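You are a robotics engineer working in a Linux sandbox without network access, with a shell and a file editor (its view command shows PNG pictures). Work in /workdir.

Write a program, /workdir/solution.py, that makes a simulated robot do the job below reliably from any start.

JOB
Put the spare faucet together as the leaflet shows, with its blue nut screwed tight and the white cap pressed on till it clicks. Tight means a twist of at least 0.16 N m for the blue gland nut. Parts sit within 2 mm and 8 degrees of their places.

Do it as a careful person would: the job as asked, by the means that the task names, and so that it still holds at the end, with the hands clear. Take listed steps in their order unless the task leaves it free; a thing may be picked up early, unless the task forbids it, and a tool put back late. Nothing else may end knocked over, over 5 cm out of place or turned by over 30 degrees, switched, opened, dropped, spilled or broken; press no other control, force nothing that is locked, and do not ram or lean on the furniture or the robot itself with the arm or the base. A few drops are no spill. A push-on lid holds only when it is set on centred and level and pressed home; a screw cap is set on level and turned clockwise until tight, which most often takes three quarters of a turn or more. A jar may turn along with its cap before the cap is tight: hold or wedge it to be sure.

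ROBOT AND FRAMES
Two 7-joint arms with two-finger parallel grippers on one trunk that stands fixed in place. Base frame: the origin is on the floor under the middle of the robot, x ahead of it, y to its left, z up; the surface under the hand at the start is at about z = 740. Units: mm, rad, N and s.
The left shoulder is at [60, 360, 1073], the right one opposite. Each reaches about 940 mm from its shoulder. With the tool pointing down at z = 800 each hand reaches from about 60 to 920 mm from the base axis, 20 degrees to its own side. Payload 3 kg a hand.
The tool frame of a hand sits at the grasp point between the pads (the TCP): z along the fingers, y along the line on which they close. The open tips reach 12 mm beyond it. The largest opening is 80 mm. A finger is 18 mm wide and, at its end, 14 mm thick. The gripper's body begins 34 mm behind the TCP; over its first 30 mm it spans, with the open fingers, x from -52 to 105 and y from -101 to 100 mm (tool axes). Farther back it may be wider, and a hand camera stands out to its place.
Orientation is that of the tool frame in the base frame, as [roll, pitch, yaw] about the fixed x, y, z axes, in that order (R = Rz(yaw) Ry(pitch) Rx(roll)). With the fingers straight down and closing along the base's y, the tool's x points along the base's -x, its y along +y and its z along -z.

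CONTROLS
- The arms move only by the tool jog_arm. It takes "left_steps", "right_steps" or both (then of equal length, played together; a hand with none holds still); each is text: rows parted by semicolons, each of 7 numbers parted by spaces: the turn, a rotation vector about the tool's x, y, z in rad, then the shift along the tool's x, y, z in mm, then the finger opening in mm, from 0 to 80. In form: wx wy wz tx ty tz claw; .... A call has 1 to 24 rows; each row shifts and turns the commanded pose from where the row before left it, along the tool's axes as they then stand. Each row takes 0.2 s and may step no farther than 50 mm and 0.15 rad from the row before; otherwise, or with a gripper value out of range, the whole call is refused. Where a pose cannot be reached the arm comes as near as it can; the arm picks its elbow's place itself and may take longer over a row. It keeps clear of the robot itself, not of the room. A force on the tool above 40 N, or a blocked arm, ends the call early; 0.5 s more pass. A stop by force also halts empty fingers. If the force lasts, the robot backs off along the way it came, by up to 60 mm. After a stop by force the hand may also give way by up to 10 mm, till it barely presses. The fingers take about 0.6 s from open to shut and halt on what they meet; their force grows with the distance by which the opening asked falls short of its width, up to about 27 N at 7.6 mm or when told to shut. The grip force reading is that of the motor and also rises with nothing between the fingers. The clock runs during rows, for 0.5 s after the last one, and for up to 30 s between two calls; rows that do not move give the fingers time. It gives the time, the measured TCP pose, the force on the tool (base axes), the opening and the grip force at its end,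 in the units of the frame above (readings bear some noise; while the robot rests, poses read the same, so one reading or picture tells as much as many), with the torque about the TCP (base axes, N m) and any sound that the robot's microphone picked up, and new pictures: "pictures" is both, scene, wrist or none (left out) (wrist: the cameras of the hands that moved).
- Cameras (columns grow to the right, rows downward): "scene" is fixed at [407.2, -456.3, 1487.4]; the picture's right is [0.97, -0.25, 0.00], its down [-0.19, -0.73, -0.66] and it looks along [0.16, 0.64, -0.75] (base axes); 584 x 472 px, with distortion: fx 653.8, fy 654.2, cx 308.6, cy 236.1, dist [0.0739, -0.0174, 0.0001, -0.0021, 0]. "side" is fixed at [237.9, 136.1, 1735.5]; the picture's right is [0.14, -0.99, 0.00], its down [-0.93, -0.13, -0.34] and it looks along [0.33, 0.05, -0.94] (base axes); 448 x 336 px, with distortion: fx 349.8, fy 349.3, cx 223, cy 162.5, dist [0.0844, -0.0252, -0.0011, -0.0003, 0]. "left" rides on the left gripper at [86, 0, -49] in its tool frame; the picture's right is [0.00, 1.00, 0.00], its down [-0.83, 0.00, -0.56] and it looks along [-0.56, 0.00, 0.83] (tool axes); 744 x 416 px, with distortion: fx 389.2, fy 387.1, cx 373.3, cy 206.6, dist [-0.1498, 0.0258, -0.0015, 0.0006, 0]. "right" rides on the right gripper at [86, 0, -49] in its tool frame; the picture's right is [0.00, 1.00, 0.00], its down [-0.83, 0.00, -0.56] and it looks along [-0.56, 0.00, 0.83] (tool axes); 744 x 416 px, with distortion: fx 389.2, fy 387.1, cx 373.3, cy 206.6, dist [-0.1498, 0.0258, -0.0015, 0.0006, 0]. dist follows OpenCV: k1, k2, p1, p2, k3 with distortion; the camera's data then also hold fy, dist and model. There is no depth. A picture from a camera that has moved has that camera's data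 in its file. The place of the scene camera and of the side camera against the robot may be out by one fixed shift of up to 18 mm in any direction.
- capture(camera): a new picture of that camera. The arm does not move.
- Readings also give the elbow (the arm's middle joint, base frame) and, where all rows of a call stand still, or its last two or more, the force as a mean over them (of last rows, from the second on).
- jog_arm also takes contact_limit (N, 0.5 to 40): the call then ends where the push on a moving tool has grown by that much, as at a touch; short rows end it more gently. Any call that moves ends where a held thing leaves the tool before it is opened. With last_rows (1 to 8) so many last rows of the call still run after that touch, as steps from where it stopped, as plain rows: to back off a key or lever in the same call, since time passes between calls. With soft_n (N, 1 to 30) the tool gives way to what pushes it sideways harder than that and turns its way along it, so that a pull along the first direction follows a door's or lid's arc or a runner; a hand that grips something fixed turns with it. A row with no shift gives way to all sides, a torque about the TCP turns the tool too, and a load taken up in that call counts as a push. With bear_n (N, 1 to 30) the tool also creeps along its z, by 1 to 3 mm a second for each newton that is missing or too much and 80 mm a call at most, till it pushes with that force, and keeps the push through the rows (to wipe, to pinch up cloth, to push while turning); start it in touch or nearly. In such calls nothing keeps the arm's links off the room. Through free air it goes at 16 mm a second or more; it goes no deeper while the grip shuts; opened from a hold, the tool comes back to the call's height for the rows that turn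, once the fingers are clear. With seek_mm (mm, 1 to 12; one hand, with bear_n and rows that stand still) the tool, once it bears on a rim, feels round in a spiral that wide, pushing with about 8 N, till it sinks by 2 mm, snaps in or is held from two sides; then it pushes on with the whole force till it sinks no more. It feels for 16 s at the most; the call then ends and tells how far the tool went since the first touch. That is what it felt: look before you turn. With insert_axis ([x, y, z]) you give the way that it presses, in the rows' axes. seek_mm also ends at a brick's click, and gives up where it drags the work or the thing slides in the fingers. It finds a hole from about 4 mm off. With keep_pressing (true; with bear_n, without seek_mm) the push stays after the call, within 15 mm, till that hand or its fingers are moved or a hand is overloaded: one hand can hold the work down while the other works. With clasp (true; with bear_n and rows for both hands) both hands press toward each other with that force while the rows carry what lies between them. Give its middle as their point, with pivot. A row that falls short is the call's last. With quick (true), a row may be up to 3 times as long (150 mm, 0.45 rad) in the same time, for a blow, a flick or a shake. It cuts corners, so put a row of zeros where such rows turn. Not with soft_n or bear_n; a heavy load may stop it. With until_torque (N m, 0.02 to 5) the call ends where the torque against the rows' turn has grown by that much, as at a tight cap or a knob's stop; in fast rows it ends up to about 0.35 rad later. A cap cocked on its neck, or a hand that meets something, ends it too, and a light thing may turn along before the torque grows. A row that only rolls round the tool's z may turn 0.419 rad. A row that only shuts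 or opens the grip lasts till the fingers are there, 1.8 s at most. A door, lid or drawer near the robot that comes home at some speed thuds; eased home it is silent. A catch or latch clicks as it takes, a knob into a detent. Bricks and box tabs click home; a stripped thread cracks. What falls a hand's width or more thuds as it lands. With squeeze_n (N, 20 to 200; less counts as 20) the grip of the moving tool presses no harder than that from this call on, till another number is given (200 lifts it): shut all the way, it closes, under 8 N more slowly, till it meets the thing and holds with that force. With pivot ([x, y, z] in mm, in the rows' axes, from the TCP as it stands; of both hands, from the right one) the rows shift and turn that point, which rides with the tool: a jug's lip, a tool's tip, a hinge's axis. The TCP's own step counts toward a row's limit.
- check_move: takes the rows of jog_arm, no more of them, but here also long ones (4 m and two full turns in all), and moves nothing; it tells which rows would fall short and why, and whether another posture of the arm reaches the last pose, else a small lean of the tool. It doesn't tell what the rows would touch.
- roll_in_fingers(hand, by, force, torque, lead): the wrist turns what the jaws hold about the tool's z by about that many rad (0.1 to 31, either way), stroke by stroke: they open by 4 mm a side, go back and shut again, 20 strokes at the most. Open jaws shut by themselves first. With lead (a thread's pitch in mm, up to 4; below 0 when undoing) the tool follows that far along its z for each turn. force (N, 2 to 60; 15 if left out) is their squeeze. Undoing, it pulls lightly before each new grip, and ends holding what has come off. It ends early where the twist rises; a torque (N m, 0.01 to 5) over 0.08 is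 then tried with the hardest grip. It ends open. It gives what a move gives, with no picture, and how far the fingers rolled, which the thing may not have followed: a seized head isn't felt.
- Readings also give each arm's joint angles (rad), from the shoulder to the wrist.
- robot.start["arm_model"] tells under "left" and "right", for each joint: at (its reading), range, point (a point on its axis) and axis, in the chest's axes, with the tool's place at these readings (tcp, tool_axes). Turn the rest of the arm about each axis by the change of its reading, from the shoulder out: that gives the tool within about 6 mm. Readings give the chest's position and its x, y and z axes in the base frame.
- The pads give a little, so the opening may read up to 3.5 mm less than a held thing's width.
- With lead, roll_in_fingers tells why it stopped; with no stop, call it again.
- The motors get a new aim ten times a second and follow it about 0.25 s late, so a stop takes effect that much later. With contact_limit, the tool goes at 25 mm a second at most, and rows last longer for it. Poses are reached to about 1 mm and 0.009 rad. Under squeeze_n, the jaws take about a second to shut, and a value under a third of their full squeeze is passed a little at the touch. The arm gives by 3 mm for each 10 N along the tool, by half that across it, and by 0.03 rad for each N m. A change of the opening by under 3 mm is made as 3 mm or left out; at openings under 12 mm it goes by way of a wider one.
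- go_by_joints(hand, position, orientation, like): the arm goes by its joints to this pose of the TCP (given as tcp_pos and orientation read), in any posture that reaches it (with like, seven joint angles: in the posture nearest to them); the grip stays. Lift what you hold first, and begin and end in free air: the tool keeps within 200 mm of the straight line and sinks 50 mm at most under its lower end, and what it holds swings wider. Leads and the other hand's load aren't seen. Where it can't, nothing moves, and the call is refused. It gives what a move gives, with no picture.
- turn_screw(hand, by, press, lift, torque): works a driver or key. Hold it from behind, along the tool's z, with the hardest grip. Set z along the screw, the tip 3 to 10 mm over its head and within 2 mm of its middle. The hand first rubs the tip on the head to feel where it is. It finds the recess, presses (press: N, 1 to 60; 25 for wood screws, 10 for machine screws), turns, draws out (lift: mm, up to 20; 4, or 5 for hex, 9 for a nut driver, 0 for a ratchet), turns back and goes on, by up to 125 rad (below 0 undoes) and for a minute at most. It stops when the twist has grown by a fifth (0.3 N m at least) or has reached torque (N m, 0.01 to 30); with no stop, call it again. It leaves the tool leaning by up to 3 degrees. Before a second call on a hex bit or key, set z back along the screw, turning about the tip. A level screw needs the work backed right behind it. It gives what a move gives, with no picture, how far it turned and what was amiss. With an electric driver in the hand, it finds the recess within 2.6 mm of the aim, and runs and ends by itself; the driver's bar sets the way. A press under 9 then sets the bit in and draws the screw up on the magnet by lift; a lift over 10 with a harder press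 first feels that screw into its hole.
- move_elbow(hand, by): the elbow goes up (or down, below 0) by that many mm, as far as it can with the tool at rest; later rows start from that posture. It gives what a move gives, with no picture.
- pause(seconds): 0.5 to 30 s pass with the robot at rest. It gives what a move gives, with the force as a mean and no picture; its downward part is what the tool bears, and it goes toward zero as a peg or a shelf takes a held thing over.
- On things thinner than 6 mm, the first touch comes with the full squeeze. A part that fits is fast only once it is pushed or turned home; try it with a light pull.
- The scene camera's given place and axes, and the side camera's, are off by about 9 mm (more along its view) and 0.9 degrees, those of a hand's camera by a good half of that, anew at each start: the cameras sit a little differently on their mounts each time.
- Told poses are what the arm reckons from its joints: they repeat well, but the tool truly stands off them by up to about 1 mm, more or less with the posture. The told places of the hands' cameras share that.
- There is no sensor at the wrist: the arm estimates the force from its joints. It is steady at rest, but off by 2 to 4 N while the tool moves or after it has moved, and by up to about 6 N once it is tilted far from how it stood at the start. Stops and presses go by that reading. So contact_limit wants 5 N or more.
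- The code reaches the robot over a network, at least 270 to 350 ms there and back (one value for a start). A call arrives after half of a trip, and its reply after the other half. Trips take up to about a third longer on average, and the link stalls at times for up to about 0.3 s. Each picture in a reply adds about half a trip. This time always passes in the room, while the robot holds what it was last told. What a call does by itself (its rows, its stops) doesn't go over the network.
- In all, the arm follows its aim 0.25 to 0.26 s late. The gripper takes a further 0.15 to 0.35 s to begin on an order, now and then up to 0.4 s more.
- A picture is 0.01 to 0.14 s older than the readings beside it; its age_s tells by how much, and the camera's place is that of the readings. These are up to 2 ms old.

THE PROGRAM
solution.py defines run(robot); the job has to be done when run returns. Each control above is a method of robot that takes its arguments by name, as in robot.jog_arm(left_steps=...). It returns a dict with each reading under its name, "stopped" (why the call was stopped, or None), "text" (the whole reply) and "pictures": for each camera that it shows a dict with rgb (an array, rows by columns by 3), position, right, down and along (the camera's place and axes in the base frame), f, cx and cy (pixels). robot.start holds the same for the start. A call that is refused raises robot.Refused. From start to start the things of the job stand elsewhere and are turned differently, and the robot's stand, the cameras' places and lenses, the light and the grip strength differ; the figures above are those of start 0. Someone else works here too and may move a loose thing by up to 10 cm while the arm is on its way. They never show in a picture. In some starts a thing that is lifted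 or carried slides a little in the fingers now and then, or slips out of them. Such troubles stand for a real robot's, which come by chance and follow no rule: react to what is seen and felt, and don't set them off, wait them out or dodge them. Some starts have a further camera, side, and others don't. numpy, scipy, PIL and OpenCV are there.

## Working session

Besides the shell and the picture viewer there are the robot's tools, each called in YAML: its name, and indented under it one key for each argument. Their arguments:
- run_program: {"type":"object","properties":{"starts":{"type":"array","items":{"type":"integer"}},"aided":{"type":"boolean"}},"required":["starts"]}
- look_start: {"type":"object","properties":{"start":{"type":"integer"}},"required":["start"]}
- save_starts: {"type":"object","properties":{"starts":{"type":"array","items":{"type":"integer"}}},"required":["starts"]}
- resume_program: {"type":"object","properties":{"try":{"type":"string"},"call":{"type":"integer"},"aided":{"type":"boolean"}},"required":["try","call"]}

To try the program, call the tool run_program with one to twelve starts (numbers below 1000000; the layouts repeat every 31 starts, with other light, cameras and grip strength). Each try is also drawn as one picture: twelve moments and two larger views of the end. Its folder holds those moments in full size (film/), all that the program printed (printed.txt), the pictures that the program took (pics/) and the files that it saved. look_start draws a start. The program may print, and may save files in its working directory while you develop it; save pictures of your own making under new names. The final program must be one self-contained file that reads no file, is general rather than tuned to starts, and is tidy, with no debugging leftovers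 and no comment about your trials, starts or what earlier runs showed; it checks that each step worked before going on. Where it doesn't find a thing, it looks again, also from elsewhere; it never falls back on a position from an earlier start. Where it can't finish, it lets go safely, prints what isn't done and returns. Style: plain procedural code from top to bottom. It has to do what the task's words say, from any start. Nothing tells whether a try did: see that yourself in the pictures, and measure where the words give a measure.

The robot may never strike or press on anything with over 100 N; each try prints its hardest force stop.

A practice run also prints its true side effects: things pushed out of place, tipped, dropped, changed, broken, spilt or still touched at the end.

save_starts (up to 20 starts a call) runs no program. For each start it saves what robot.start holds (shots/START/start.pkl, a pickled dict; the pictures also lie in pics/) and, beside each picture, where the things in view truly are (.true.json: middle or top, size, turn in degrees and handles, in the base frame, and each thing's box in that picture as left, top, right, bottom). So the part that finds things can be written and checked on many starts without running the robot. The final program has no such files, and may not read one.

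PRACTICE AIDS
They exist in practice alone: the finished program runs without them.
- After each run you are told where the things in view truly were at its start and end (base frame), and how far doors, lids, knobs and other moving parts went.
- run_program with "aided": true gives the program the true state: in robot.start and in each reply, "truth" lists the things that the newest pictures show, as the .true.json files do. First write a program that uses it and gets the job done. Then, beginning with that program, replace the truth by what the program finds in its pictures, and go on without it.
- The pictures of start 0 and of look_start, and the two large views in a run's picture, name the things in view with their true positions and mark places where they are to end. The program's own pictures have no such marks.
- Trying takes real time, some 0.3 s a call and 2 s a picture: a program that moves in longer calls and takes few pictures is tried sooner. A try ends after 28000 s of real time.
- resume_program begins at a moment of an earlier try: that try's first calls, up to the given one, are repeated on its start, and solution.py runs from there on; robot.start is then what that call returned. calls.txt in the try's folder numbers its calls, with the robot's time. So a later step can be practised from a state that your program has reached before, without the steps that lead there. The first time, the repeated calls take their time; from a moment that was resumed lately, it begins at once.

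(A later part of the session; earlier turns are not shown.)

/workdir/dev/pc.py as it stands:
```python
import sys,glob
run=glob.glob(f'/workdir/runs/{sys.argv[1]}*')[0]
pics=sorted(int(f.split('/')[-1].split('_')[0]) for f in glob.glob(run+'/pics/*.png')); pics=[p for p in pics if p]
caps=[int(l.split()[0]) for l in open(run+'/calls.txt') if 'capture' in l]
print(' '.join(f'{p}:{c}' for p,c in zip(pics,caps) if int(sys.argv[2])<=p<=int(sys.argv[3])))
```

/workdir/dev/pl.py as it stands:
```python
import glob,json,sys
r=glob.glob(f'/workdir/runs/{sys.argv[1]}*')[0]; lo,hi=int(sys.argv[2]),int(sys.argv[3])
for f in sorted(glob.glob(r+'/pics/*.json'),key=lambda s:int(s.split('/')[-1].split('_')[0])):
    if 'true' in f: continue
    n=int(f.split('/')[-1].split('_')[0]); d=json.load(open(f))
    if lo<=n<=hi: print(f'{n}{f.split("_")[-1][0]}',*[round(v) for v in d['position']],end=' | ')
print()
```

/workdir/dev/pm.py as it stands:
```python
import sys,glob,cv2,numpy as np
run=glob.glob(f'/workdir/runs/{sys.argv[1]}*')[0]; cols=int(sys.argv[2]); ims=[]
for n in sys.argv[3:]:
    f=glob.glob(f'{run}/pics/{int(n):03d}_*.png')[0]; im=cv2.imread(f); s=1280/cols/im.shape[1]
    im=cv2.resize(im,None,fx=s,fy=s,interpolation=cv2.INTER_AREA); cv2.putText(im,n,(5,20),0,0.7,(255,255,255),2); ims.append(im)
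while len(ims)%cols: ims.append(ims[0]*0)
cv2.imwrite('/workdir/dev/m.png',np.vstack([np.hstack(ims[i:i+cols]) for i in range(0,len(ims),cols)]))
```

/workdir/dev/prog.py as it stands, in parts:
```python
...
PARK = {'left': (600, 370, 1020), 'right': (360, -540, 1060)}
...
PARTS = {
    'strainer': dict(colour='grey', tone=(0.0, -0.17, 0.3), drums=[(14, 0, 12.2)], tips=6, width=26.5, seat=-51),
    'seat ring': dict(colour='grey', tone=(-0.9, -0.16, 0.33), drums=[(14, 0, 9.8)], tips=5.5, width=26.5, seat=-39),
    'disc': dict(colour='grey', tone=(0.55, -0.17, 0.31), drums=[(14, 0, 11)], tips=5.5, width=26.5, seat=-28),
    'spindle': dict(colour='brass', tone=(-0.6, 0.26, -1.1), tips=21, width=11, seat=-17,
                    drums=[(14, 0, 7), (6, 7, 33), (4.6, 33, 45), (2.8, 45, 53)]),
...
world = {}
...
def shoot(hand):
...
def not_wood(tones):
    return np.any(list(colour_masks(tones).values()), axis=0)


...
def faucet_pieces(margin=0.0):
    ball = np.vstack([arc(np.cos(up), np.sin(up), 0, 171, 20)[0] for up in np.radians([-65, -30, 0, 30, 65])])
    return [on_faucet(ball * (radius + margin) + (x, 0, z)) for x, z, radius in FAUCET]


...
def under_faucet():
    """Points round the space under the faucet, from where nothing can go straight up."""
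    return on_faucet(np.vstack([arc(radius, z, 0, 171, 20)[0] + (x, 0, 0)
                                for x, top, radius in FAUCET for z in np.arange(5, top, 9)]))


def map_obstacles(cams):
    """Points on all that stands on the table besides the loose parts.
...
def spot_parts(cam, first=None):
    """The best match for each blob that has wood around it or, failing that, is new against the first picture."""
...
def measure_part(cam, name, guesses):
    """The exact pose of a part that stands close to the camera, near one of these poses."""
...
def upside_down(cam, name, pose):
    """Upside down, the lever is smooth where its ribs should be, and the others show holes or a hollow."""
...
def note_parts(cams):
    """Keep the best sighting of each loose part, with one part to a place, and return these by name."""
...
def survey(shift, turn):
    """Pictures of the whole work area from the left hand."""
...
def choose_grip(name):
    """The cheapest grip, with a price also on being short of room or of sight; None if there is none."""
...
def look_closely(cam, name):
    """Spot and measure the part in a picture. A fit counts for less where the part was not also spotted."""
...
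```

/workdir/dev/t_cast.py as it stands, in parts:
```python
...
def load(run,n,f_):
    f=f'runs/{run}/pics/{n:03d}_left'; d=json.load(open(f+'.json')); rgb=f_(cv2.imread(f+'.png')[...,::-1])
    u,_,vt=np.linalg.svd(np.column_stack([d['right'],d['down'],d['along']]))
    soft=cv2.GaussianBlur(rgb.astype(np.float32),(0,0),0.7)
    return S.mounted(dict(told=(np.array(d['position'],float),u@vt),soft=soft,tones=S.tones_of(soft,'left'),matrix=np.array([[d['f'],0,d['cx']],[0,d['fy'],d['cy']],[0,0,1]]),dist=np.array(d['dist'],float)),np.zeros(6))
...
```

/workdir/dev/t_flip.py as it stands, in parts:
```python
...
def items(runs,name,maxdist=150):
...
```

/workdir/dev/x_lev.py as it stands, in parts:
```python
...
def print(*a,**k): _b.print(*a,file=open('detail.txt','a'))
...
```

View /workdir/dev/m.png

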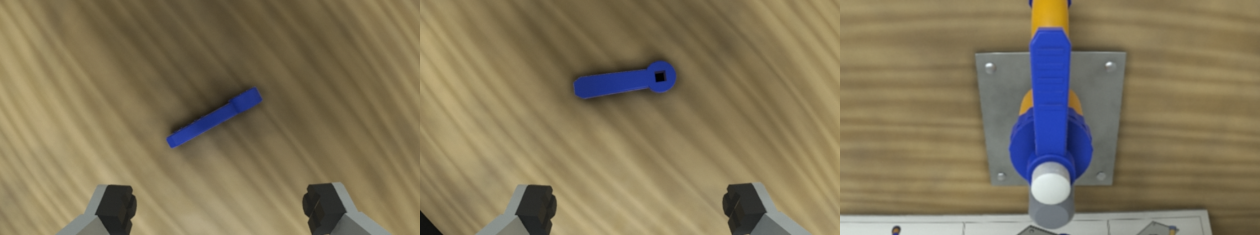

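run_program:
  starts: [7030,7031,7032,7033,7034,7035,7036,7037,7038,7039,7040,7041]

```text
start 7030: the program ran to its end; ended at 892 s after 540 calls; force stops 1, the hardest at 40 N; side effects: none; picture: runs/077_start7030/film.png
truly, at the start (base frame, mm): steel strainer cup middle [719.0, 271.0, 746.0], turned -60.0 degrees; black seat ring middle [538.0, -7.0, 745.0], turned 55.0 degrees; white valve disc middle [765.0, -76.0, 745.0], turned 103.0 degrees; brass spindle middle [679.0, 80.0, 766.0], turned -90.0 degrees; red packing ring middle [648.0, 244.0, 745.0], turned 162.0 degrees; blue faucet lever middle [757.0, -154.0, 746.0], turned 0.0 degrees; blue gland nut middle [764.0, 161.0, 748.0], turned -126.0 degrees; white lever cap middle [658.0, 167.0, 746.0], turned -83.0 degrees
truly, at the end (base frame, mm): steel strainer cup middle [820.0, 71.0, 800.0], turned -63.0 degrees; black seat ring middle [820.0, 71.0, 811.0], turned 87.0 degrees; white valve disc middle [820.0, 70.0, 822.0], turned 88.0 degrees; brass spindle middle [820.0, 70.0, 854.0], turned -91.0 degrees; red packing ring middle [820.0, 70.0, 841.0], turned 172.0 degrees; blue faucet lever middle [792.0, 70.0, 867.0], turned 180.0 degrees; blue gland nut middle [820.0, 70.0, 844.0], turned -72.0 degrees; white lever cap middle [820.0, 70.0, 880.0], turned -63.0 degrees
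fitting the nut: stopped in row 5 (left hand): the force on the tool passed its limit at 40 N (the readings are from after the stop); the commanded pose is now the measured one

start 7031: the program ran to its end; ended at 706 s after 450 calls; force stops 0; side effects: none; picture: runs/077_start7031/film.png
truly, at the start (base frame, mm): steel strainer cup middle [737.0, 488.0, 746.0], turned 159.0 degrees; black seat ring middle [617.0, 78.0, 745.0], turned 6.0 degrees; white valve disc middle [461.0, 336.0, 745.0], turned -10.0 degrees; brass spindle middle [680.0, 281.0, 766.0], turned 29.0 degrees; red packing ring middle [627.0, 420.0, 745.0], turned -105.0 degrees; blue faucet lever middle [711.0, 59.0, 746.0], turned -130.0 degrees; blue gland nut middle [575.0, -21.0, 748.0], turned 77.0 degrees; white lever cap middle [623.0, 195.0, 746.0], turned -99.0 degrees
truly, at the end (base frame, mm): steel strainer cup middle [720.0, 170.0, 800.0], turned 149.0 degrees; black seat ring middle [720.0, 170.0, 811.0], turned -12.0 degrees; white valve disc middle [720.0, 170.0, 822.0], turned 88.0 degrees; brass spindle middle [720.0, 170.0, 854.0], turned 91.0 degrees; red packing ring middle [720.0, 170.0, 841.0], turned -115.0 degrees; blue faucet lever middle [692.0, 170.0, 867.0], turned -179.0 degrees; blue gland nut middle [720.0, 170.0, 844.0], turned 130.0 degrees; white lever cap middle [720.0, 170.0, 880.0], turned -9.0 degrees; faucet leaflet middle [931.0, 292.0, 873.0], turned -77.0 degrees; fan wheel middle [620.0, -360.0, 761.0], turned -90.0 degrees

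start 7032: the program ran to its end; ended at 857 s after 515 calls; force stops 0; side effects: none; picture: runs/077_start7032/film.png
truly, at the start (base frame, mm): steel strainer cup middle [533.0, -8.0, 746.0], turned 132.0 degrees; black seat ring middle [583.0, -210.0, 745.0], turned 34.0 degrees; white valve disc middle [602.0, -120.0, 745.0], turned 139.0 degrees; brass spindle middle [368.0, -25.0, 766.0], turned -170.0 degrees; red packing ring middle [561.0, 93.0, 745.0], turned 32.0 degrees; blue faucet lever middle [682.0, -247.0, 746.0], turned -116.0 degrees; blue gland nut middle [573.0, 203.0, 748.0], turned -19.0 degrees; white lever cap middle [581.0, 345.0, 746.0], turned 28.0 degrees; fan wheel middle [570.0, -460.0, 761.0], turned -90.0 degrees; blower side plate middle [737.0, -459.0, 765.0], turned -70.0 degrees
truly, at the end (base frame, mm): steel strainer cup middle [670.0, 70.0, 800.0], turned 128.0 degrees; black seat ring middle [671.0, 70.0, 811.0], turned 90.0 degrees; white valve disc middle [670.0, 70.0, 822.0], turned -88.0 degrees; brass spindle middle [670.0, 70.0, 854.0], turned -90.0 degrees; red packing ring middle [671.0, 70.0, 841.0], turned 96.0 degrees; blue faucet lever middle [642.0, 70.0, 867.0], turned 180.0 degrees; blue gland nut middle [670.0, 70.0, 844.0], turned 1.0 degrees; white lever cap middle [670.0, 70.0, 880.0], turned 28.0 degrees; fan wheel middle [570.0, -460.0, 761.0], turned -90.0 degrees; faucet leaflet middle [896.0, 161.0, 873.0], turned -82.0 degrees

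start 7033: the program ran to its end; ended at 664 s after 380 calls; force stops 0; side effects: none; picture: runs/077_start7033/film.png
truly, at the start (base frame, mm): steel strainer cup middle [552.0, 62.0, 746.0], turned -149.0 degrees; black seat ring middle [784.0, 167.0, 745.0], turned -89.0 degrees; white valve disc middle [641.0, 181.0, 745.0], turned -166.0 degrees; brass spindle middle [623.0, 97.0, 766.0], turned 31.0 degrees; red packing ring middle [569.0, 7.0, 745.0], turned -75.0 degrees; blue faucet lever middle [578.0, -72.0, 746.0], turned 118.0 degrees; blue gland nut middle [702.0, -77.0, 748.0], turned 77.0 degrees; white lever cap middle [707.0, 233.0, 746.0], turned 102.0 degrees; faucet leaflet middle [915.0, 14.0, 873.0], turned -91.0 degrees
truly, at the end (base frame, mm): steel strainer cup middle [670.0, 70.0, 800.0], turned -28.0 degrees; black seat ring middle [670.0, 70.0, 811.0], turned -112.0 degrees; white valve disc middle [670.0, 70.0, 822.0], turned -92.0 degrees; brass spindle middle [670.0, 70.0, 854.0], turned 178.0 degrees; red packing ring middle [671.0, 70.0, 841.0], turned -94.0 degrees; blue faucet lever middle [642.0, 71.0, 867.0], turned 178.0 degrees; blue gland nut middle [670.0, 70.0, 844.0], turned 108.0 degrees; white lever cap middle [670.0, 70.0, 880.0], turned 112.0 degrees; fan wheel middle [570.0, -460.0, 761.0], turned -90.0 degrees

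start 7034: the program ran to its end; ended at 942 s after 572 calls; force stops 0; side effects: none; picture: runs/077_start7034/film.png
truly, at the start (base frame, mm): steel strainer cup middle [451.0, 247.0, 746.0], turned -50.0 degrees; black seat ring middle [541.0, 210.0, 745.0], turned -102.0 degrees; white valve disc middle [656.0, 282.0, 745.0], turned -92.0 degrees; brass spindle middle [663.0, -80.0, 766.0], turned 52.0 degrees; red packing ring middle [665.0, 31.0, 745.0], turned 54.0 degrees; blue faucet lever middle [580.0, 1.0, 746.0], turned 12.0 degrees; blue gland nut middle [547.0, 143.0, 748.0], turned 116.0 degrees; white lever cap middle [701.0, 349.0, 746.0], turned 49.0 degrees; faucet leaflet middle [895.0, 118.0, 873.0], turned -97.0 degrees
truly, at the end (base frame, mm): steel strainer cup middle [670.0, 120.0, 800.0], turned -27.0 degrees; black seat ring middle [670.0, 120.0, 811.0], turned -47.0 degrees; white valve disc middle [670.0, 120.0, 822.0], turned -92.0 degrees; brass spindle middle [670.0, 120.0, 854.0], turned 89.0 degrees; red packing ring middle [670.0, 120.0, 841.0], turned -15.0 degrees; blue faucet lever middle [642.0, 120.0, 867.0], turned 180.0 degrees; blue gland nut middle [670.0, 120.0, 844.0], turned -172.0 degrees; white lever cap middle [670.0, 120.0, 880.0], turned 49.0 degrees; fan wheel middle [570.0, -410.0, 761.0], turned -90.0 degrees; faucet leaflet middle [895.0, 118.0, 873.0], turned -97.0 degrees
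fitting the spindle: stopped in row 5 (left hand): the held thing left the tool; the commanded pose is now the measured one
fitting the spindle: stopped in row 9 (left hand): the held thing left the tool; the commanded pose is now the measured one

start 7035: the program ran to its end; ended at 875 s after 530 calls; force stops 0; side effects: none; picture: runs/077_start7035/film.png
truly, at the start (base frame, mm): steel strainer cup middle [566.0, 145.0, 746.0], turned -88.0 degrees; black seat ring middle [628.0, 97.0, 745.0], turned 6.0 degrees; white valve disc middle [620.0, 192.0, 745.0], turned -105.0 degrees; brass spindle middle [656.0, 7.0, 766.0], turned -48.0 degrees; red packing ring middle [489.0, 262.0, 745.0], turned -171.0 degrees; blue faucet lever middle [717.0, -91.0, 746.0], turned 13.0 degrees; blue gland nut middle [782.0, 209.0, 748.0], turned -83.0 degrees; white lever cap middle [524.0, 94.0, 746.0], turned -93.0 degrees; faucet leaflet middle [966.0, 100.0, 873.0], turned -91.0 degrees
truly, at the end (base frame, mm): steel strainer cup middle [720.0, 70.0, 800.0], turned -89.0 degrees; black seat ring middle [720.0, 70.0, 811.0], turned 110.0 degrees; white valve disc middle [720.0, 70.0, 822.0], turned -91.0 degrees; brass spindle middle [720.0, 70.0, 854.0], turned -90.0 degrees; red packing ring middle [720.0, 70.0, 841.0], turned -162.0 degrees; blue faucet lever middle [692.0, 69.0, 867.0], turned -180.0 degrees; blue gland nut middle [720.0, 70.0, 844.0], turned -39.0 degrees; white lever cap middle [720.0, 70.0, 880.0], turned -68.0 degrees; fan wheel middle [620.0, -460.0, 761.0], turned -90.0 degrees
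fitting the seat ring: stopped in row 5 (left hand): the held thing left the tool; the commanded pose is now the measured one

start 7036: the program ran to its end; ended at 1002 s after 606 calls; force stops 0; side effects: none; picture: runs/077_start7036/film.png
truly, at the start (base frame, mm): steel strainer cup middle [504.0, 231.0, 746.0], turned 46.0 degrees; black seat ring middle [739.0, 199.0, 745.0], turned 139.0 degrees; white valve disc middle [608.0, 238.0, 745.0], turned -118.0 degrees; brass spindle middle [609.0, 81.0, 766.0], turned -172.0 degrees; red packing ring middle [634.0, 311.0, 745.0], turned 70.0 degrees; blue faucet lever middle [808.0, -91.0, 746.0], turned -91.0 degrees; blue gland nut middle [628.0, 4.0, 748.0], turned 51.0 degrees; white lever cap middle [766.0, -142.0, 746.0], turned 36.0 degrees; faucet leaflet middle [968.0, 107.0, 873.0], turned -93.0 degrees
truly, at the end (base frame, mm): steel strainer cup middle [720.0, 70.0, 800.0], turned 62.0 degrees; black seat ring middle [720.0, 70.0, 811.0], turned -178.0 degrees; white valve disc middle [720.0, 70.0, 822.0], turned -93.0 degrees; brass spindle middle [720.0, 70.0, 854.0], turned 180.0 degrees; red packing ring middle [720.0, 70.0, 841.0], turned 70.0 degrees; blue faucet lever middle [692.0, 70.0, 867.0], turned -180.0 degrees; blue gland nut middle [720.0, 70.0, 844.0], turned 20.0 degrees; white lever cap middle [720.0, 70.0, 880.0], turned 99.0 degrees; fan wheel middle [620.0, -460.0, 761.0], turned -90.0 degrees

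start 7037: the program ran to its end; ended at 727 s after 445 calls; force stops 0; side effects: none; picture: runs/077_start7037/film.png
truly, at the start (base frame, mm): steel strainer cup middle [523.0, 339.0, 746.0], turned 26.0 degrees; black seat ring middle [761.0, 17.0, 745.0], turned -22.0 degrees; white valve disc middle [453.0, 209.0, 745.0], turned 14.0 degrees; brass spindle middle [549.0, -76.0, 766.0], turned 70.0 degrees; red packing ring middle [622.0, 95.0, 745.0], turned 74.0 degrees; blue faucet lever middle [670.0, 246.0, 746.0], turned 32.0 degrees; blue gland nut middle [587.0, 8.0, 748.0], turned 95.0 degrees; white lever cap middle [723.0, 469.0, 746.0], turned 109.0 degrees
truly, at the end (base frame, mm): steel strainer cup middle [720.0, 170.0, 800.0], turned 33.0 degrees; black seat ring middle [720.0, 170.0, 811.0], turned 8.0 degrees; white valve disc middle [720.0, 170.0, 822.0], turned 89.0 degrees; brass spindle middle [720.0, 170.0, 854.0], turned 89.0 degrees; red packing ring middle [720.0, 170.0, 841.0], turned 44.0 degrees; blue faucet lever middle [692.0, 170.0, 867.0], turned 179.0 degrees; blue gland nut middle [720.0, 170.0, 844.0], turned 125.0 degrees; white lever cap middle [720.0, 170.0, 880.0], turned 99.0 degrees; faucet leaflet middle [976.0, 243.0, 873.0], turned -91.0 degrees; fan wheel middle [620.0, -360.0, 761.0], turned -90.0 degrees

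start 7038: the program ran to its end; ended at 793 s after 492 calls; force stops 0; side effects: none; picture: runs/077_start7038/film.png
truly, at the start (base frame, mm): steel strainer cup middle [759.0, 276.0, 746.0], turned -43.0 degrees; black seat ring middle [448.0, -97.0, 745.0], turned -55.0 degrees; white valve disc middle [602.0, 349.0, 745.0], turned -3.0 degrees; brass spindle middle [610.0, -163.0, 766.0], turned -162.0 degrees; red packing ring middle [468.0, 229.0, 745.0], turned 15.0 degrees; blue faucet lever middle [757.0, -69.0, 746.0], turned -138.0 degrees; blue gland nut middle [535.0, -72.0, 748.0], turned 162.0 degrees; white lever cap middle [518.0, 270.0, 746.0], turned 166.0 degrees
truly, at the end (base frame, mm): steel strainer cup middle [670.0, 70.0, 800.0], turned -48.0 degrees; black seat ring middle [671.0, 70.0, 811.0], turned 3.0 degrees; brass spindle middle [670.0, 70.0, 854.0], turned 180.0 degrees; red packing ring middle [670.0, 70.0, 841.0], turned 25.0 degrees; blue faucet lever middle [642.0, 70.0, 867.0], turned 180.0 degrees; blue gland nut middle [670.0, 70.0, 844.0], turned -160.0 degrees; white lever cap middle [670.0, 70.0, 880.0], turned 175.0 degrees; fan wheel middle [570.0, -460.0, 761.0], turned -90.0 degrees

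start 7039: the program ran to its end; ended at 789 s after 464 calls; force stops 0; side effects: none; picture: runs/077_start7039/film.png
truly, at the start (base frame, mm): steel strainer cup middle [643.0, 419.0, 746.0], turned 145.0 degrees; black seat ring middle [573.0, 287.0, 745.0], turned -80.0 degrees; white valve disc middle [705.0, 444.0, 745.0], turned -44.0 degrees; brass spindle middle [640.0, 163.0, 766.0], turned 53.0 degrees; red packing ring middle [641.0, 80.0, 745.0], turned -175.0 degrees; blue faucet lever middle [702.0, 21.0, 746.0], turned -12.0 degrees; blue gland nut middle [531.0, -85.0, 748.0], turned -169.0 degrees; white lever cap middle [716.0, 361.0, 746.0], turned 145.0 degrees; fan wheel middle [620.0, -410.0, 761.0], turned -90.0 degrees; blower side plate middle [787.0, -409.0, 765.0], turned -70.0 degrees; faucet leaflet middle [940.0, 142.0, 873.0], turned -86.0 degrees
truly, at the end (base frame, mm): steel strainer cup middle [720.0, 120.0, 800.0], turned 136.0 degrees; black seat ring middle [720.0, 120.0, 811.0], turned -70.0 degrees; white valve disc middle [720.0, 120.0, 822.0], turned -88.0 degrees; brass spindle middle [720.0, 120.0, 854.0], turned 90.0 degrees; red packing ring middle [720.0, 120.0, 841.0], turned -69.0 degrees; blue faucet lever middle [692.0, 120.0, 867.0], turned 180.0 degrees; blue gland nut middle [720.0, 120.0, 844.0], turned -131.0 degrees; white lever cap middle [720.0, 120.0, 880.0], turned 145.0 degrees; fan wheel middle [620.0, -410.0, 761.0], turned -90.0 degrees; faucet leaflet middle [940.0, 142.0, 873.0], turned -86.0 degrees

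start 7040: the program ran to its end; ended at 817 s after 506 calls; force stops 0; side effects: none; picture: runs/077_start7040/film.png
truly, at the start (base frame, mm): steel strainer cup middle [539.0, 342.0, 746.0], turned -75.0 degrees; black seat ring middle [530.0, 124.0, 745.0], turned -103.0 degrees; white valve disc middle [650.0, 0.0, 745.0], turned -175.0 degrees; brass spindle middle [688.0, -217.0, 766.0], turned -114.0 degrees; red packing ring middle [681.0, 219.0, 745.0], turned -86.0 degrees; blue faucet lever middle [569.0, -98.0, 746.0], turned 53.0 degrees; blue gland nut middle [566.0, 241.0, 748.0], turned -95.0 degrees; white lever cap middle [495.0, 222.0, 746.0], turned -8.0 degrees; fan wheel middle [570.0, -410.0, 761.0], turned -90.0 degrees
truly, at the end (base frame, mm): steel strainer cup middle [670.0, 120.0, 800.0], turned -84.0 degrees; black seat ring middle [670.0, 121.0, 811.0], turned -55.0 degrees; white valve disc middle [670.0, 120.0, 822.0], turned 91.0 degrees; red packing ring middle [670.0, 120.0, 841.0], turned -6.0 degrees; blue faucet lever middle [642.0, 120.0, 867.0], turned -180.0 degrees; blue gland nut middle [670.0, 120.0, 844.0], turned -71.0 degrees; white lever cap middle [670.0, 120.0, 880.0], turned 12.0 degrees; fan wheel middle [570.0, -410.0, 761.0], turned -90.0 degrees

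start 7041: the program ran to its end; ended at 1678 s after 1048 calls; force stops 0; side effects: none; picture: runs/077_start7041/film.png
truly, at the start (base frame, mm): steel strainer cup middle [564.0, 104.0, 746.0], turned 28.0 degrees; black seat ring middle [617.0, 37.0, 745.0], turned -151.0 degrees; white valve disc middle [471.0, 143.0, 745.0], turned 81.0 degrees; brass spindle middle [698.0, -230.0, 766.0], turned 2.0 degrees; red packing ring middle [677.0, 334.0, 745.0], turned -108.0 degrees; blue faucet lever middle [609.0, -79.0, 746.0], turned 62.0 degrees; blue gland nut middle [568.0, 190.0, 748.0], turned -79.0 degrees; white lever cap middle [679.0, -41.0, 746.0], turned 44.0 degrees; faucet leaflet middle [923.0, 47.0, 873.0], turned -96.0 degrees
truly, at the end (base frame, mm): steel strainer cup middle [720.0, 70.0, 800.0], turned 65.0 degrees; black seat ring middle [721.0, 71.0, 811.0], turned -149.0 degrees; white valve disc middle [720.0, 70.0, 822.0], turned 90.0 degrees; brass spindle middle [720.0, 70.0, 854.0], turned 90.0 degrees; red packing ring middle [720.0, 70.0, 841.0], turned -108.0 degrees; blue faucet lever middle [692.0, 70.0, 867.0], turned -179.0 degrees; blue gland nut middle [720.0, 70.0, 844.0], turned -56.0 degrees; white lever cap middle [720.0, 70.0, 880.0], turned -6.0 degrees; fan wheel middle [620.0, -460.0, 761.0], turned -90.0 degrees
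fitting the strainer: no hand can get at it
fitting the strainer: no hand can get at it
fitting the strainer: no hand can get at it
fitting the strainer: no hand can get at it
fitting the strainer: no hand can get at it
fitting the strainer: no hand can get at it
fitting the strainer: no hand can get at it
fitting the strainer: no hand can get at it
fitting the strainer: no hand can get at it
fitting the strainer: no hand can get at it
fitting the strainer: no hand can get at it
fitting the strainer: no hand can get at it
fitting the strainer: no hand can get at it
```

```bash
cd /workdir && python dev/pl.py 077_start7041 60 130; echo; python dev/pl.py 077_start7041 560 700;echo; python dev/pl.py 077_start7030 340 470; python dev/pc.py 077_start7030 340 470
```

```text
62l 680 -6 964 | 71l 636 138 954 | 79l 636 88 940 | 84l 489 146 863 | 88l 550 77 1079 | 94l 598 328 1098 | 101l 409 329 1118 | 107l 410 -4 1113 | 112l 562 116 912 | 118l 488 143 840 | 126l 555 192 840 | 

563l 489 144 840 | 568l 561 190 860 | 573l 499 159 864 | 578l 551 78 1080 | 581l 598 329 1098 | 585l 410 329 1117 | 593l 410 -3 1113 | 599l 562 116 912 | 605l 488 143 840 | 609l 556 192 840 | 613l 499 160 863 | 616l 499 159 830 | 619l 550 78 1079 | 622l 598 328 1098 | 625l 409 329 1117 | 631l 409 -4 1113 | 648l 471 29 912 | 653l 405 75 840 | 659l 404 75 864 | 661l 404 75 831 | 679l 653 64 938 | 685l 693 64 964 | 690l 522 -45 811 | 692l 524 -42 806 | 

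353l 764 26 985 | 358l 705 230 852 | 361l 705 230 828 | 386l 491 86 851 | 388l 490 87 827 | 403l 764 26 986 | 
353:311 358:316 361:319 386:342 388:344 403:358
```

```bash
cd /workdir && python dev/pm.py 077_start7041 3 84 112 118 126 613 616 619 648 653; cp dev/m.png /tmp/a.png; python dev/pl.py 077_start7030 400 560; python dev/pc.py 077_start7030 400 560
```

```text
403l 764 26 986 | 504r 644 -151 859 | 506r 643 -155 854 | 536l 478 39 848 | 542l 480 39 823 | 560l 710 75 1006 | 
403:358 504:453 506:455 536:484 542:489 560:507
```

View /tmp/a.png

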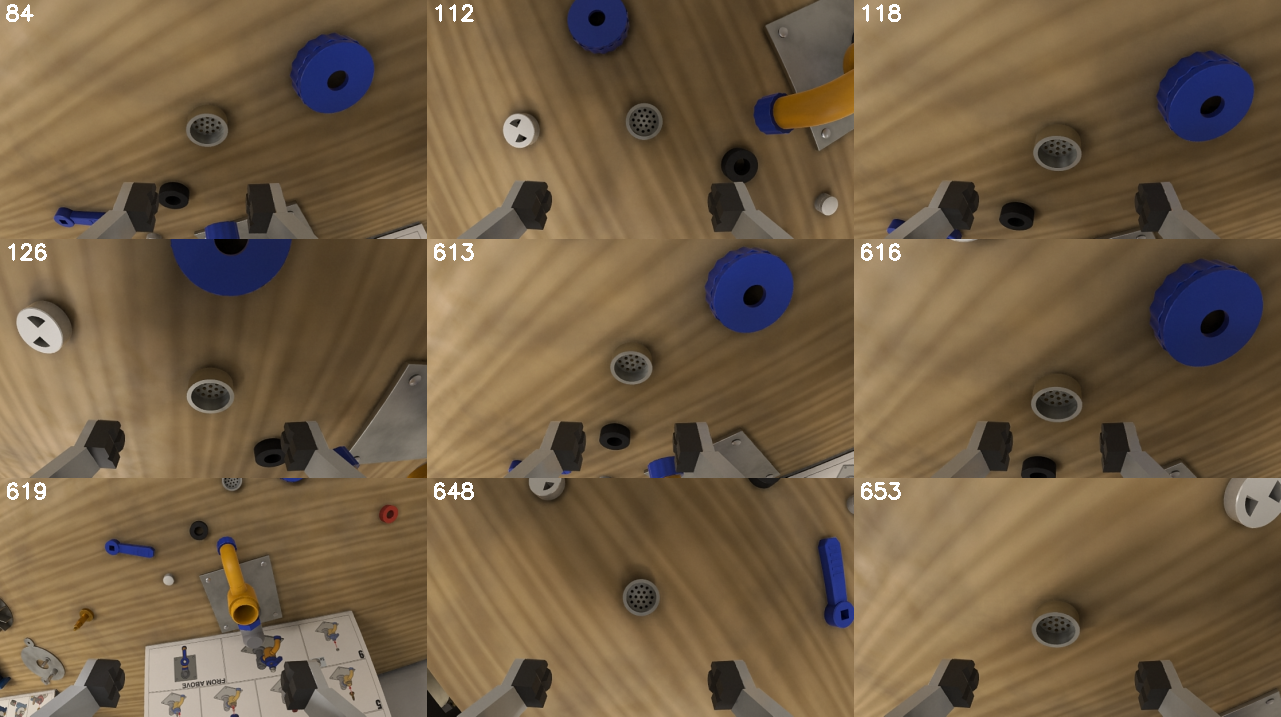

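```bash
cd /workdir && python dev/pl.py 077_start7041 126 260 | cut -c1-900; cat > /tmp/q.py <<'E'
import sys; sys.path.insert(0,'/workdir/dev'); from t_tone import *
run='077_start7041'; r=one(run); W=S.world
W.update(spout=180,parts={},todo=list(S.PARTS),fallen=None,failed=[],lean=0,right=dict(p=np.array(S.PARK['right'],float),yaw=0,lean=0)); W['left'].update(p=np.array([500,100,900.]),yaw=0,lean=0)
W['faucet'],W['under']=np.vstack(S.faucet_pieces()),S.under_faucet()
L=lambda n:load(run,n)
def show(t): print(t,{k[:6]:(*np.round(v['pose'][:2]).astype(int).tolist(),v['tipped'],round(float(v.get('score',0)),2)) for k,v in W['parts'].items() if S.PARTS[k]['colour']=='grey'})
cams=[L(n) for n in r['fs'][:4]]; S.note_parts(cams); S.map_obstacles(cams); show('first')
for n in (84,118,126,613,616):
    c=L(n); sp=[(m['name'],round(float(m['score']),2),np.round(m['pose'][:2]).tolist()) for m in S.spot_parts(c) if S.PARTS[m['name']]['colour']=='grey']
    s=S.measure_part(c,'strainer',[np.array([564,104,740,0.])]); print(n,sp,round(s['quality'],2),np.round(s['pose'],1))
W['parts'].pop('strainer'); W['fallen']='strainer'; S.note_parts([L(n) for n in(88,94,101,107)]); show('search')
S.note_parts([L(112)]); show('top'); W['fallen']=None
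for n in(118,126):
    c=L(n); s=S.look_closely(c,'strainer'); show(f"{n} {s['quality']:.2f} {S.upside_down(c,'strainer',s['pose'])}")
g=S.choose_grip('strainer'); print(g)
E
python /tmp/q.py
```

```text
126l 555 192 840 | 131l 499 159 863 | 135l 550 78 1078 | 137l 598 329 1097 | 141l 409 329 1117 | 146l 410 -3 1113 | 152l 562 116 912 | 158l 488 142 840 | 164l 556 192 840 | 168l 499 159 863 | 172l 550 78 1079 | 177l 599 328 1098 | 181l 410 330 1118 | 186l 410 -4 1114 | 192l 562 116 912 | 197l 489 143 840 | 204l 556 192 841 | 209l 499 159 864 | 213l 550 78 1079 | 216l 598 329 1098 | 221l 410 329 1117 | 227l 410 -4 1114 | 231l 562 113 912 | 235l 488 144 840 | 240l 561 190 860 | 244l 499 160 863 | 251l 551 78 1079 | 256l 599 330 1098 | 260l 410 329 1117 | 
first {'seat r': (617, 37, 0, 0.94), 'cap': (678, -41, 0, 0.92), 'disc': (470, 145, 0, 0.92), 'strain': (563, 103, 0, 0.89)}
84 [('disc', 0.77, [568.0, 102.0]), ('strainer', 0.66, [653.0, 110.0])] 1.0 [564.3 104.  740.    0. ]
118 [('disc', 0.73, [569.0, 101.0]), ('seat ring', 0.93, [619.0, 35.0])] 1.0 [564.5 103.9 740.    0. ]
126 [('disc', 0.82, [469.0, 141.0]), ('strainer', 0.87, [565.0, 102.0]), ('seat ring', 0.41, [631.0, 45.0])] 1.0 [564.6 103.9 740.    0. ]
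613 [('strainer', 0.77, [565.0, 103.0]), ('strainer', 0.79, [655.0, 94.0]), ('seat ring', 0.91, [618.0, 36.0])] 1.0 [564.4 104.2 740.    0. ]
616 [('disc', 0.71, [569.0, 99.0]), ('strainer', 0.47, [629.0, 107.0])] 1.0 [564.8 103.7 740.    0. ]
search {'seat r': (616, 37, 0, 0.94), 'cap': (678, -41, 0, 0.9), 'disc': (470, 145, 0, 0.92), 'strain': (564, 106, 0, 0.87)}
top {'seat r': (616, 37, 0, 0.94), 'cap': (681, -42, 0, 0.92), 'disc': (470, 143, 0, 0.88), 'strain': (565, 104, 0, 0.95)}Traceback (most recent call last):
  File "/tmp/q.py", line 14, in <module>
    c=L(n); s=S.look_closely(c,'strainer'); show(f"{n} {s['quality']:.2f} {S.upside_down(c,'strainer',s['pose'])}")
                                                                                                      ~^^^^^^^^
KeyError: 'pose'
```

```bash
cd /workdir && cat > dev/t_grey.py <<'E'
"""for grey blobs in recorded pictures with known truth: overlap of each model and brightness statistics"""
import sys,glob,pickle,cv2,numpy as np
sys.path.insert(0,'/workdir'); import solution as S
from scipy import ndimage
from multiprocessing import Pool
KEY={'strainer':'strainer','seat ring':'seat ring','disc':'valve disc','cap':'lever cap'}
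def feats(cam,truth):
    out=[]; mb=S.match_blob; last={}
    def spy(cam,name,tipped,blob,corner,hidden):
        m=mb(cam,name,tipped,blob,corner,hidden); k=tuple(corner)
        if k not in last:
            box=(slice(corner[1],corner[1]+blob.shape[0]),slice(corner[0],corner[0]+blob.shape[1])); light=cam['tones'][box][...,0]
            around=ndimage.binary_dilation(blob,iterations=7)&~ndimage.binary_dilation(blob,iterations=3); wood=around&~S.not_wood(cam['tones'][box])
            last[k]=dict(p=m['pose'][:2].copy(),iou={},blob=np.percentile(light[blob],[10,25,50,65,75,85,95]),wood=np.percentile(light[wood],[25,50,75,90]),far=np.linalg.norm(cam['position']-m['pose'][:3]))
        last[k]['iou'][name]=m['score']; return m
    S.match_blob=spy; S.candidates=lambda colour,place:[(n,0) for n in KEY if colour=='grey']
    try: S.spot_parts(cam)
    finally: S.match_blob=mb
    for b in last.values():
        t=[n for n,p in truth.items() if np.linalg.norm(b['p']-p)<12]
        if t: out.append(dict(b,true=t[0]))
    return out
def one(f):
    try: d=pickle.load(open(f,'rb'))
    except Exception: return []
    if not d['truth'] or 'spout' not in d['world'] or 'wood' not in d['arm']: return []
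    p=dict(d['pic']); p['rgb']=cv2.imdecode(p['rgb'],1)
    class R:
        def capture(s,camera): return {'pictures':{camera:p}}
    S.world.update(d['world']); S.world.update(robot=R(),fallen=None); S.world[d['hand']]=d['arm']
    truth={n:np.array(t['centre'][:2]) for n,k in KEY.items() for t in d['truth'] if k in t['name'] and t['centre'][2]<750 and t['tilt']<5}
    return [dict(b,f=f) for b in feats(S.shoot(d['hand']),truth)]
if __name__=='__main__':
    seen={}
    for r in sorted(glob.glob('runs/0[3-6]*_start*')):
        if glob.glob(r+'/p020*.pkl'): seen[r.split('start')[1]]=r
    fs=[f for r in seen.values() for n in('strainer','seatring','disc','cap') for f in sorted(glob.glob(f'{r}/p*_{n}_approach.pkl'))[:2]+sorted(glob.glob(f'{r}/p*_{n}_inspect.pkl'))[:2]]
    with Pool(2) as p: O=sum(p.map(one,fs),[])
    pickle.dump(O,open('dev/grey.pkl','wb')); print(len(fs),len(O))
E
time python dev/t_grey.py; cat > /tmp/q2.py <<'E'
import sys,pickle; sys.path.insert(0,'/workdir/dev'); from t_tone import *; import t_grey
O=pickle.load(open('dev/grey.pkl','rb'))
run='077_start7041'; r=one(run); S.world.update(spout=180,parts={},todo=list(S.PARTS),fallen=None)
T={'strainer':(564,104),'disc':(471,143),'seat ring':(617,37),'cap':(679,-41)}
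for n in(84,118,126,613,616):
    for b in t_grey.feats(load(run,n),T):
        if b['true'] in('strainer','disc'): print(n,b['true'],{k[:3]:round(float(v),2) for k,v in b['iou'].items()},np.round(b['blob']-b['wood'][2],2),np.round(b['wood'],2))
for t in t_grey.KEY:
    B=[b for b in O if b['true']==t and max(b['iou'].values())>0.6]; print(t,len(B))
    for j,q in [(2,50),(3,65),(4,75),(5,85)]: print('  p',q,np.round(np.percentile([b['blob'][j]-b['wood'][2] for b in B],[0,1,5,50,95,99,100]),2))
    print('  iou own',np.round(np.percentile([b['iou'][t] for b in B],[0,1,5,50]),2),'as disc',np.round(np.percentile([b['iou']['disc'] for b in B],[50,95,100]),2),'as str',np.round(np.percentile([b['iou']['strainer'] for b in B],[50,95,100]),2))
E
python /tmp/q2.py
```

```text
550 682
84 strainer {'str': 0.88, 'sea': 0.84, 'dis': 0.77, 'cap': 0.6} [-0.57 -0.33  0.06  0.23  0.34  0.38  0.41] [-0.58 -0.47 -0.39 -0.34]
118 strainer {'str': 0.87, 'sea': 0.8, 'dis': 0.73, 'cap': 0.63} [-0.52 -0.3   0.04  0.23  0.39  0.42  0.47] [-0.62 -0.56 -0.47 -0.42]
126 disc {'str': 0.84, 'sea': 0.86, 'dis': 0.82, 'cap': 0.56} [-0.58 -0.3   0.47  0.48  0.49  0.49  0.5 ] [-0.31  0.03  0.13  0.21]
126 strainer {'str': 0.87, 'sea': 0.8, 'dis': 0.73, 'cap': 0.63} [-0.84 -0.7  -0.41 -0.05  0.2   0.32  0.5 ] [-0.61 -0.2  -0.14 -0.08]
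613 strainer {'str': 0.88, 'sea': 0.84, 'dis': 0.77, 'cap': 0.59} [-0.59 -0.39 -0.03  0.16  0.3   0.36  0.4 ] [-0.5  -0.38 -0.31 -0.27]
616 strainer {'str': 0.86, 'sea': 0.78, 'dis': 0.71, 'cap': 0.65} [-0.67 -0.43 -0.19  0.11  0.38  0.44  0.47] [-0.62 -0.54 -0.46 -0.43]
strainer 164
  p 50 [-0.71 -0.66 -0.25  0.01  0.18  0.36  0.37]
  p 65 [-0.53 -0.44 -0.04  0.15  0.36  0.49  0.5 ]
  p 75 [-0.44 -0.1   0.05  0.24  0.45  0.56  0.58]
  p 85 [-0.28  0.05  0.09  0.29  0.52  0.63  0.63]
  iou own [0.59 0.71 0.83 0.88] as disc [0.76 0.99 0.99] as str [0.88 0.99 0.99]
seat ring 148
  p 50 [-1.48 -1.45 -1.31 -0.95 -0.76 -0.66 -0.63]
  p 65 [-1.35 -1.24 -1.13 -0.89 -0.73 -0.63 -0.6 ]
  p 75 [-1.29 -1.19 -1.07 -0.85 -0.67 -0.61 -0.59]
  p 85 [-1.24 -1.11 -1.03 -0.82 -0.62 -0.58 -0.57]
  iou own [0.66 0.74 0.89 0.95] as disc [0.85 0.89 0.92] as str [0.92 0.94 0.94]
disc 178
  p 50 [0.07 0.15 0.29 0.56 0.8  0.84 0.98]
  p 65 [0.26 0.3  0.38 0.6  0.82 0.89 1.  ]
  p 75 [0.3  0.34 0.39 0.62 0.84 0.89 1.01]
  p 85 [0.34 0.38 0.41 0.63 0.84 0.9  1.02]
  iou own [0.53 0.76 0.87 0.91] as disc [0.91 0.96 0.99] as str [0.89 0.97 0.99]
cap 192
  p 50 [0.02 0.07 0.23 0.54 0.71 0.82 0.84]
  p 65 [0.3  0.32 0.39 0.59 0.73 0.84 0.88]
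  p 75 [0.36 0.42 0.45 0.62 0.75 0.85 0.88]
  p 85 [0.42 0.46 0.48 0.65 0.79 0.87 0.9 ]
  iou own [0.67 0.76 0.84 0.94] as disc [0.44 0.48 0.53] as str [0.5  0.61 0.64]
real	0m41.348s
user	1m15.947s
sys	0m2.140s
```

```bash
cd /workdir && cp dev/grey.pkl dev/grey_close.pkl && cat > /tmp/q3.py <<'E'
import sys; sys.path.insert(0,'/workdir/dev'); from t_grey import *
seen={}
for r in sorted(glob.glob('runs/0[3-6]*_start*')):
    if glob.glob(r+'/p020*.pkl'): seen[r.split('start')[1]]=r
def far(r):
    try: w=pickle.load(open(r+'/world.pkl','rb'))
    except Exception: return []
    out=[]
    for f in sorted(glob.glob(r+'/p00[1-4]_*survey.pkl')):
        d=pickle.load(open(f,'rb'))
        if not d['truth']: continue
        p=dict(d['pic']); p['rgb']=cv2.imdecode(p['rgb'],1)
        class R:
            def capture(s,camera): return {'pictures':{camera:p}}
        S.world.update(bore=w['bore'],spout=w['spout'],parts={},todo=list(S.PARTS),robot=R(),fallen=None); S.world['left']=dict(d['arm'],mount=w['left']['mount'],wood=w['left']['wood'])
        truth={n:np.array(t['centre'][:2]) for n,k in KEY.items() for t in d['truth'] if k in t['name'] and t['centre'][2]<750}
        out+=[dict(b,f=f) for b in feats(S.shoot('left'),truth)]
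    return out
if __name__=='__main__':
    with Pool(2) as p: O=sum(p.map(far,list(seen.values())),[])
    pickle.dump(O,open('dev/grey_far.pkl','wb')); print(len(O))
E
python /tmp/q3.py; cat > /tmp/q4.py <<'E'
import pickle,numpy as np
T={'strainer':0,'seat ring':-.9,'disc':.55,'cap':.55}
for nm in('close','far'):
    O=[b for b in pickle.load(open(f'dev/grey_{nm}.pkl','rb')) if b['iou'][b['true']]>0.6]
    for t in('strainer','disc','cap','seat ring'):
        B=[b for b in O if b['true']==t]; print(nm,t,len(B),*[f"p{q}{np.round(np.percentile([b['blob'][j]-b['wood'][2] for b in B],[1,50,99]),2)}" for j,q in[(2,50),(4,75)]])
    for lab,f in [('p50',lambda b:b['blob'][2]-b['wood'][2]),('p57',lambda b:b['blob'][2:4].mean()-b['wood'][2]),('p65',lambda b:b['blob'][3]-b['wood'][2]),('p75',lambda b:b['blob'][4]-b['wood'][2])]:
        M={t:[] for t in T}; own={t:[] for t in T}
        for b in O:
            s={n:b['iou'][n]-2*max(0,abs(f(b)-T[n])-.25) for n in T}; o=s.pop(b['true']); M[b['true']].append(o-max(s.values())); own[b['true']].append(o)
        print('  ',lab,' '.join(f"{t[:4]}: wrong {np.sum(np.array(M[t])<0)} thin {np.sum(np.array(M[t])<.15)} low {np.sum(np.array(own[t])<.6)} |" for t in T))
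E
python /tmp/q4.py
```

```text
748
close strainer 163 p50[-0.56  0.01  0.36] p75[-0.02  0.24  0.56]
close disc 177 p50[0.15 0.56 0.84] p75[0.34 0.62 0.89]
close cap 192 p50[0.07 0.54 0.82] p75[0.42 0.62 0.85]
close seat ring 148 p50[-1.45 -0.95 -0.66] p75[-1.19 -0.85 -0.61]
   p50 stra: wrong 9 thin 9 low 5 | seat: wrong 0 thin 0 low 9 | disc: wrong 8 thin 12 low 3 | cap: wrong 4 thin 9 low 4 |
   p57 stra: wrong 8 thin 12 low 5 | seat: wrong 0 thin 0 low 3 | disc: wrong 2 thin 4 low 1 | cap: wrong 1 thin 2 low 1 |
   p65 stra: wrong 13 thin 19 low 10 | seat: wrong 0 thin 0 low 1 | disc: wrong 0 thin 1 low 1 | cap: wrong 0 thin 0 low 0 |
   p75 stra: wrong 48 thin 73 low 15 | seat: wrong 0 thin 0 low 0 | disc: wrong 0 thin 0 low 1 | cap: wrong 0 thin 0 low 0 |
far strainer 171 p50[-0.33 -0.12  0.07] p75[-0.1   0.05  0.26]
far disc 185 p50[0.32 0.5  0.64] p75[0.45 0.58 0.68]
far cap 210 p50[0.33 0.48 0.57] p75[0.46 0.56 0.65]
far seat ring 182 p50[-1.25 -0.97 -0.76] p75[-1.08 -0.9  -0.72]
   p50 stra: wrong 0 thin 0 low 0 | seat: wrong 0 thin 0 low 4 | disc: wrong 1 thin 7 low 0 | cap: wrong 0 thin 0 low 0 |
   p57 stra: wrong 0 thin 0 low 0 | seat: wrong 0 thin 0 low 1 | disc: wrong 1 thin 4 low 0 | cap: wrong 0 thin 0 low 0 |
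   p65 stra: wrong 0 thin 0 low 0 | seat: wrong 0 thin 0 low 0 | disc: wrong 1 thin 2 low 0 | cap: wrong 0 thin 0 low 0 |
   p75 stra: wrong 0 thin 4 low 0 | seat: wrong 0 thin 0 low 0 | disc: wrong 1 thin 2 low 0 | cap: wrong 0 thin 0 low 0 |
```

```bash
cd /workdir; md5sum solution.py dev/final_v7.py; wc -l solution.py; ls dev/src; ls runs | tail -5; cat dev/build.sh
```

```text
fe9a03ac9fab4a3d0b7ea622eb68c3a0  solution.py
fe9a03ac9fab4a3d0b7ea622eb68c3a0  dev/final_v7.py
1485 solution.py
a_head.py
b_move.py
c_see.py
d_plan.py
e_steps.py
077_start7037
077_start7038
077_start7039
077_start7040
077_start7041
#!/bin/bash
cd /workdir; cat dev/src/[a-z]_*.py > dev/prog.py
if [ "$1" = final ]; then cp dev/prog.py solution.py; else cat dev/prog.py dev/wrap.py $2 > solution.py; fi
python -c "import ast;ast.parse(open('solution.py').read())"; wc -l solution.py
```

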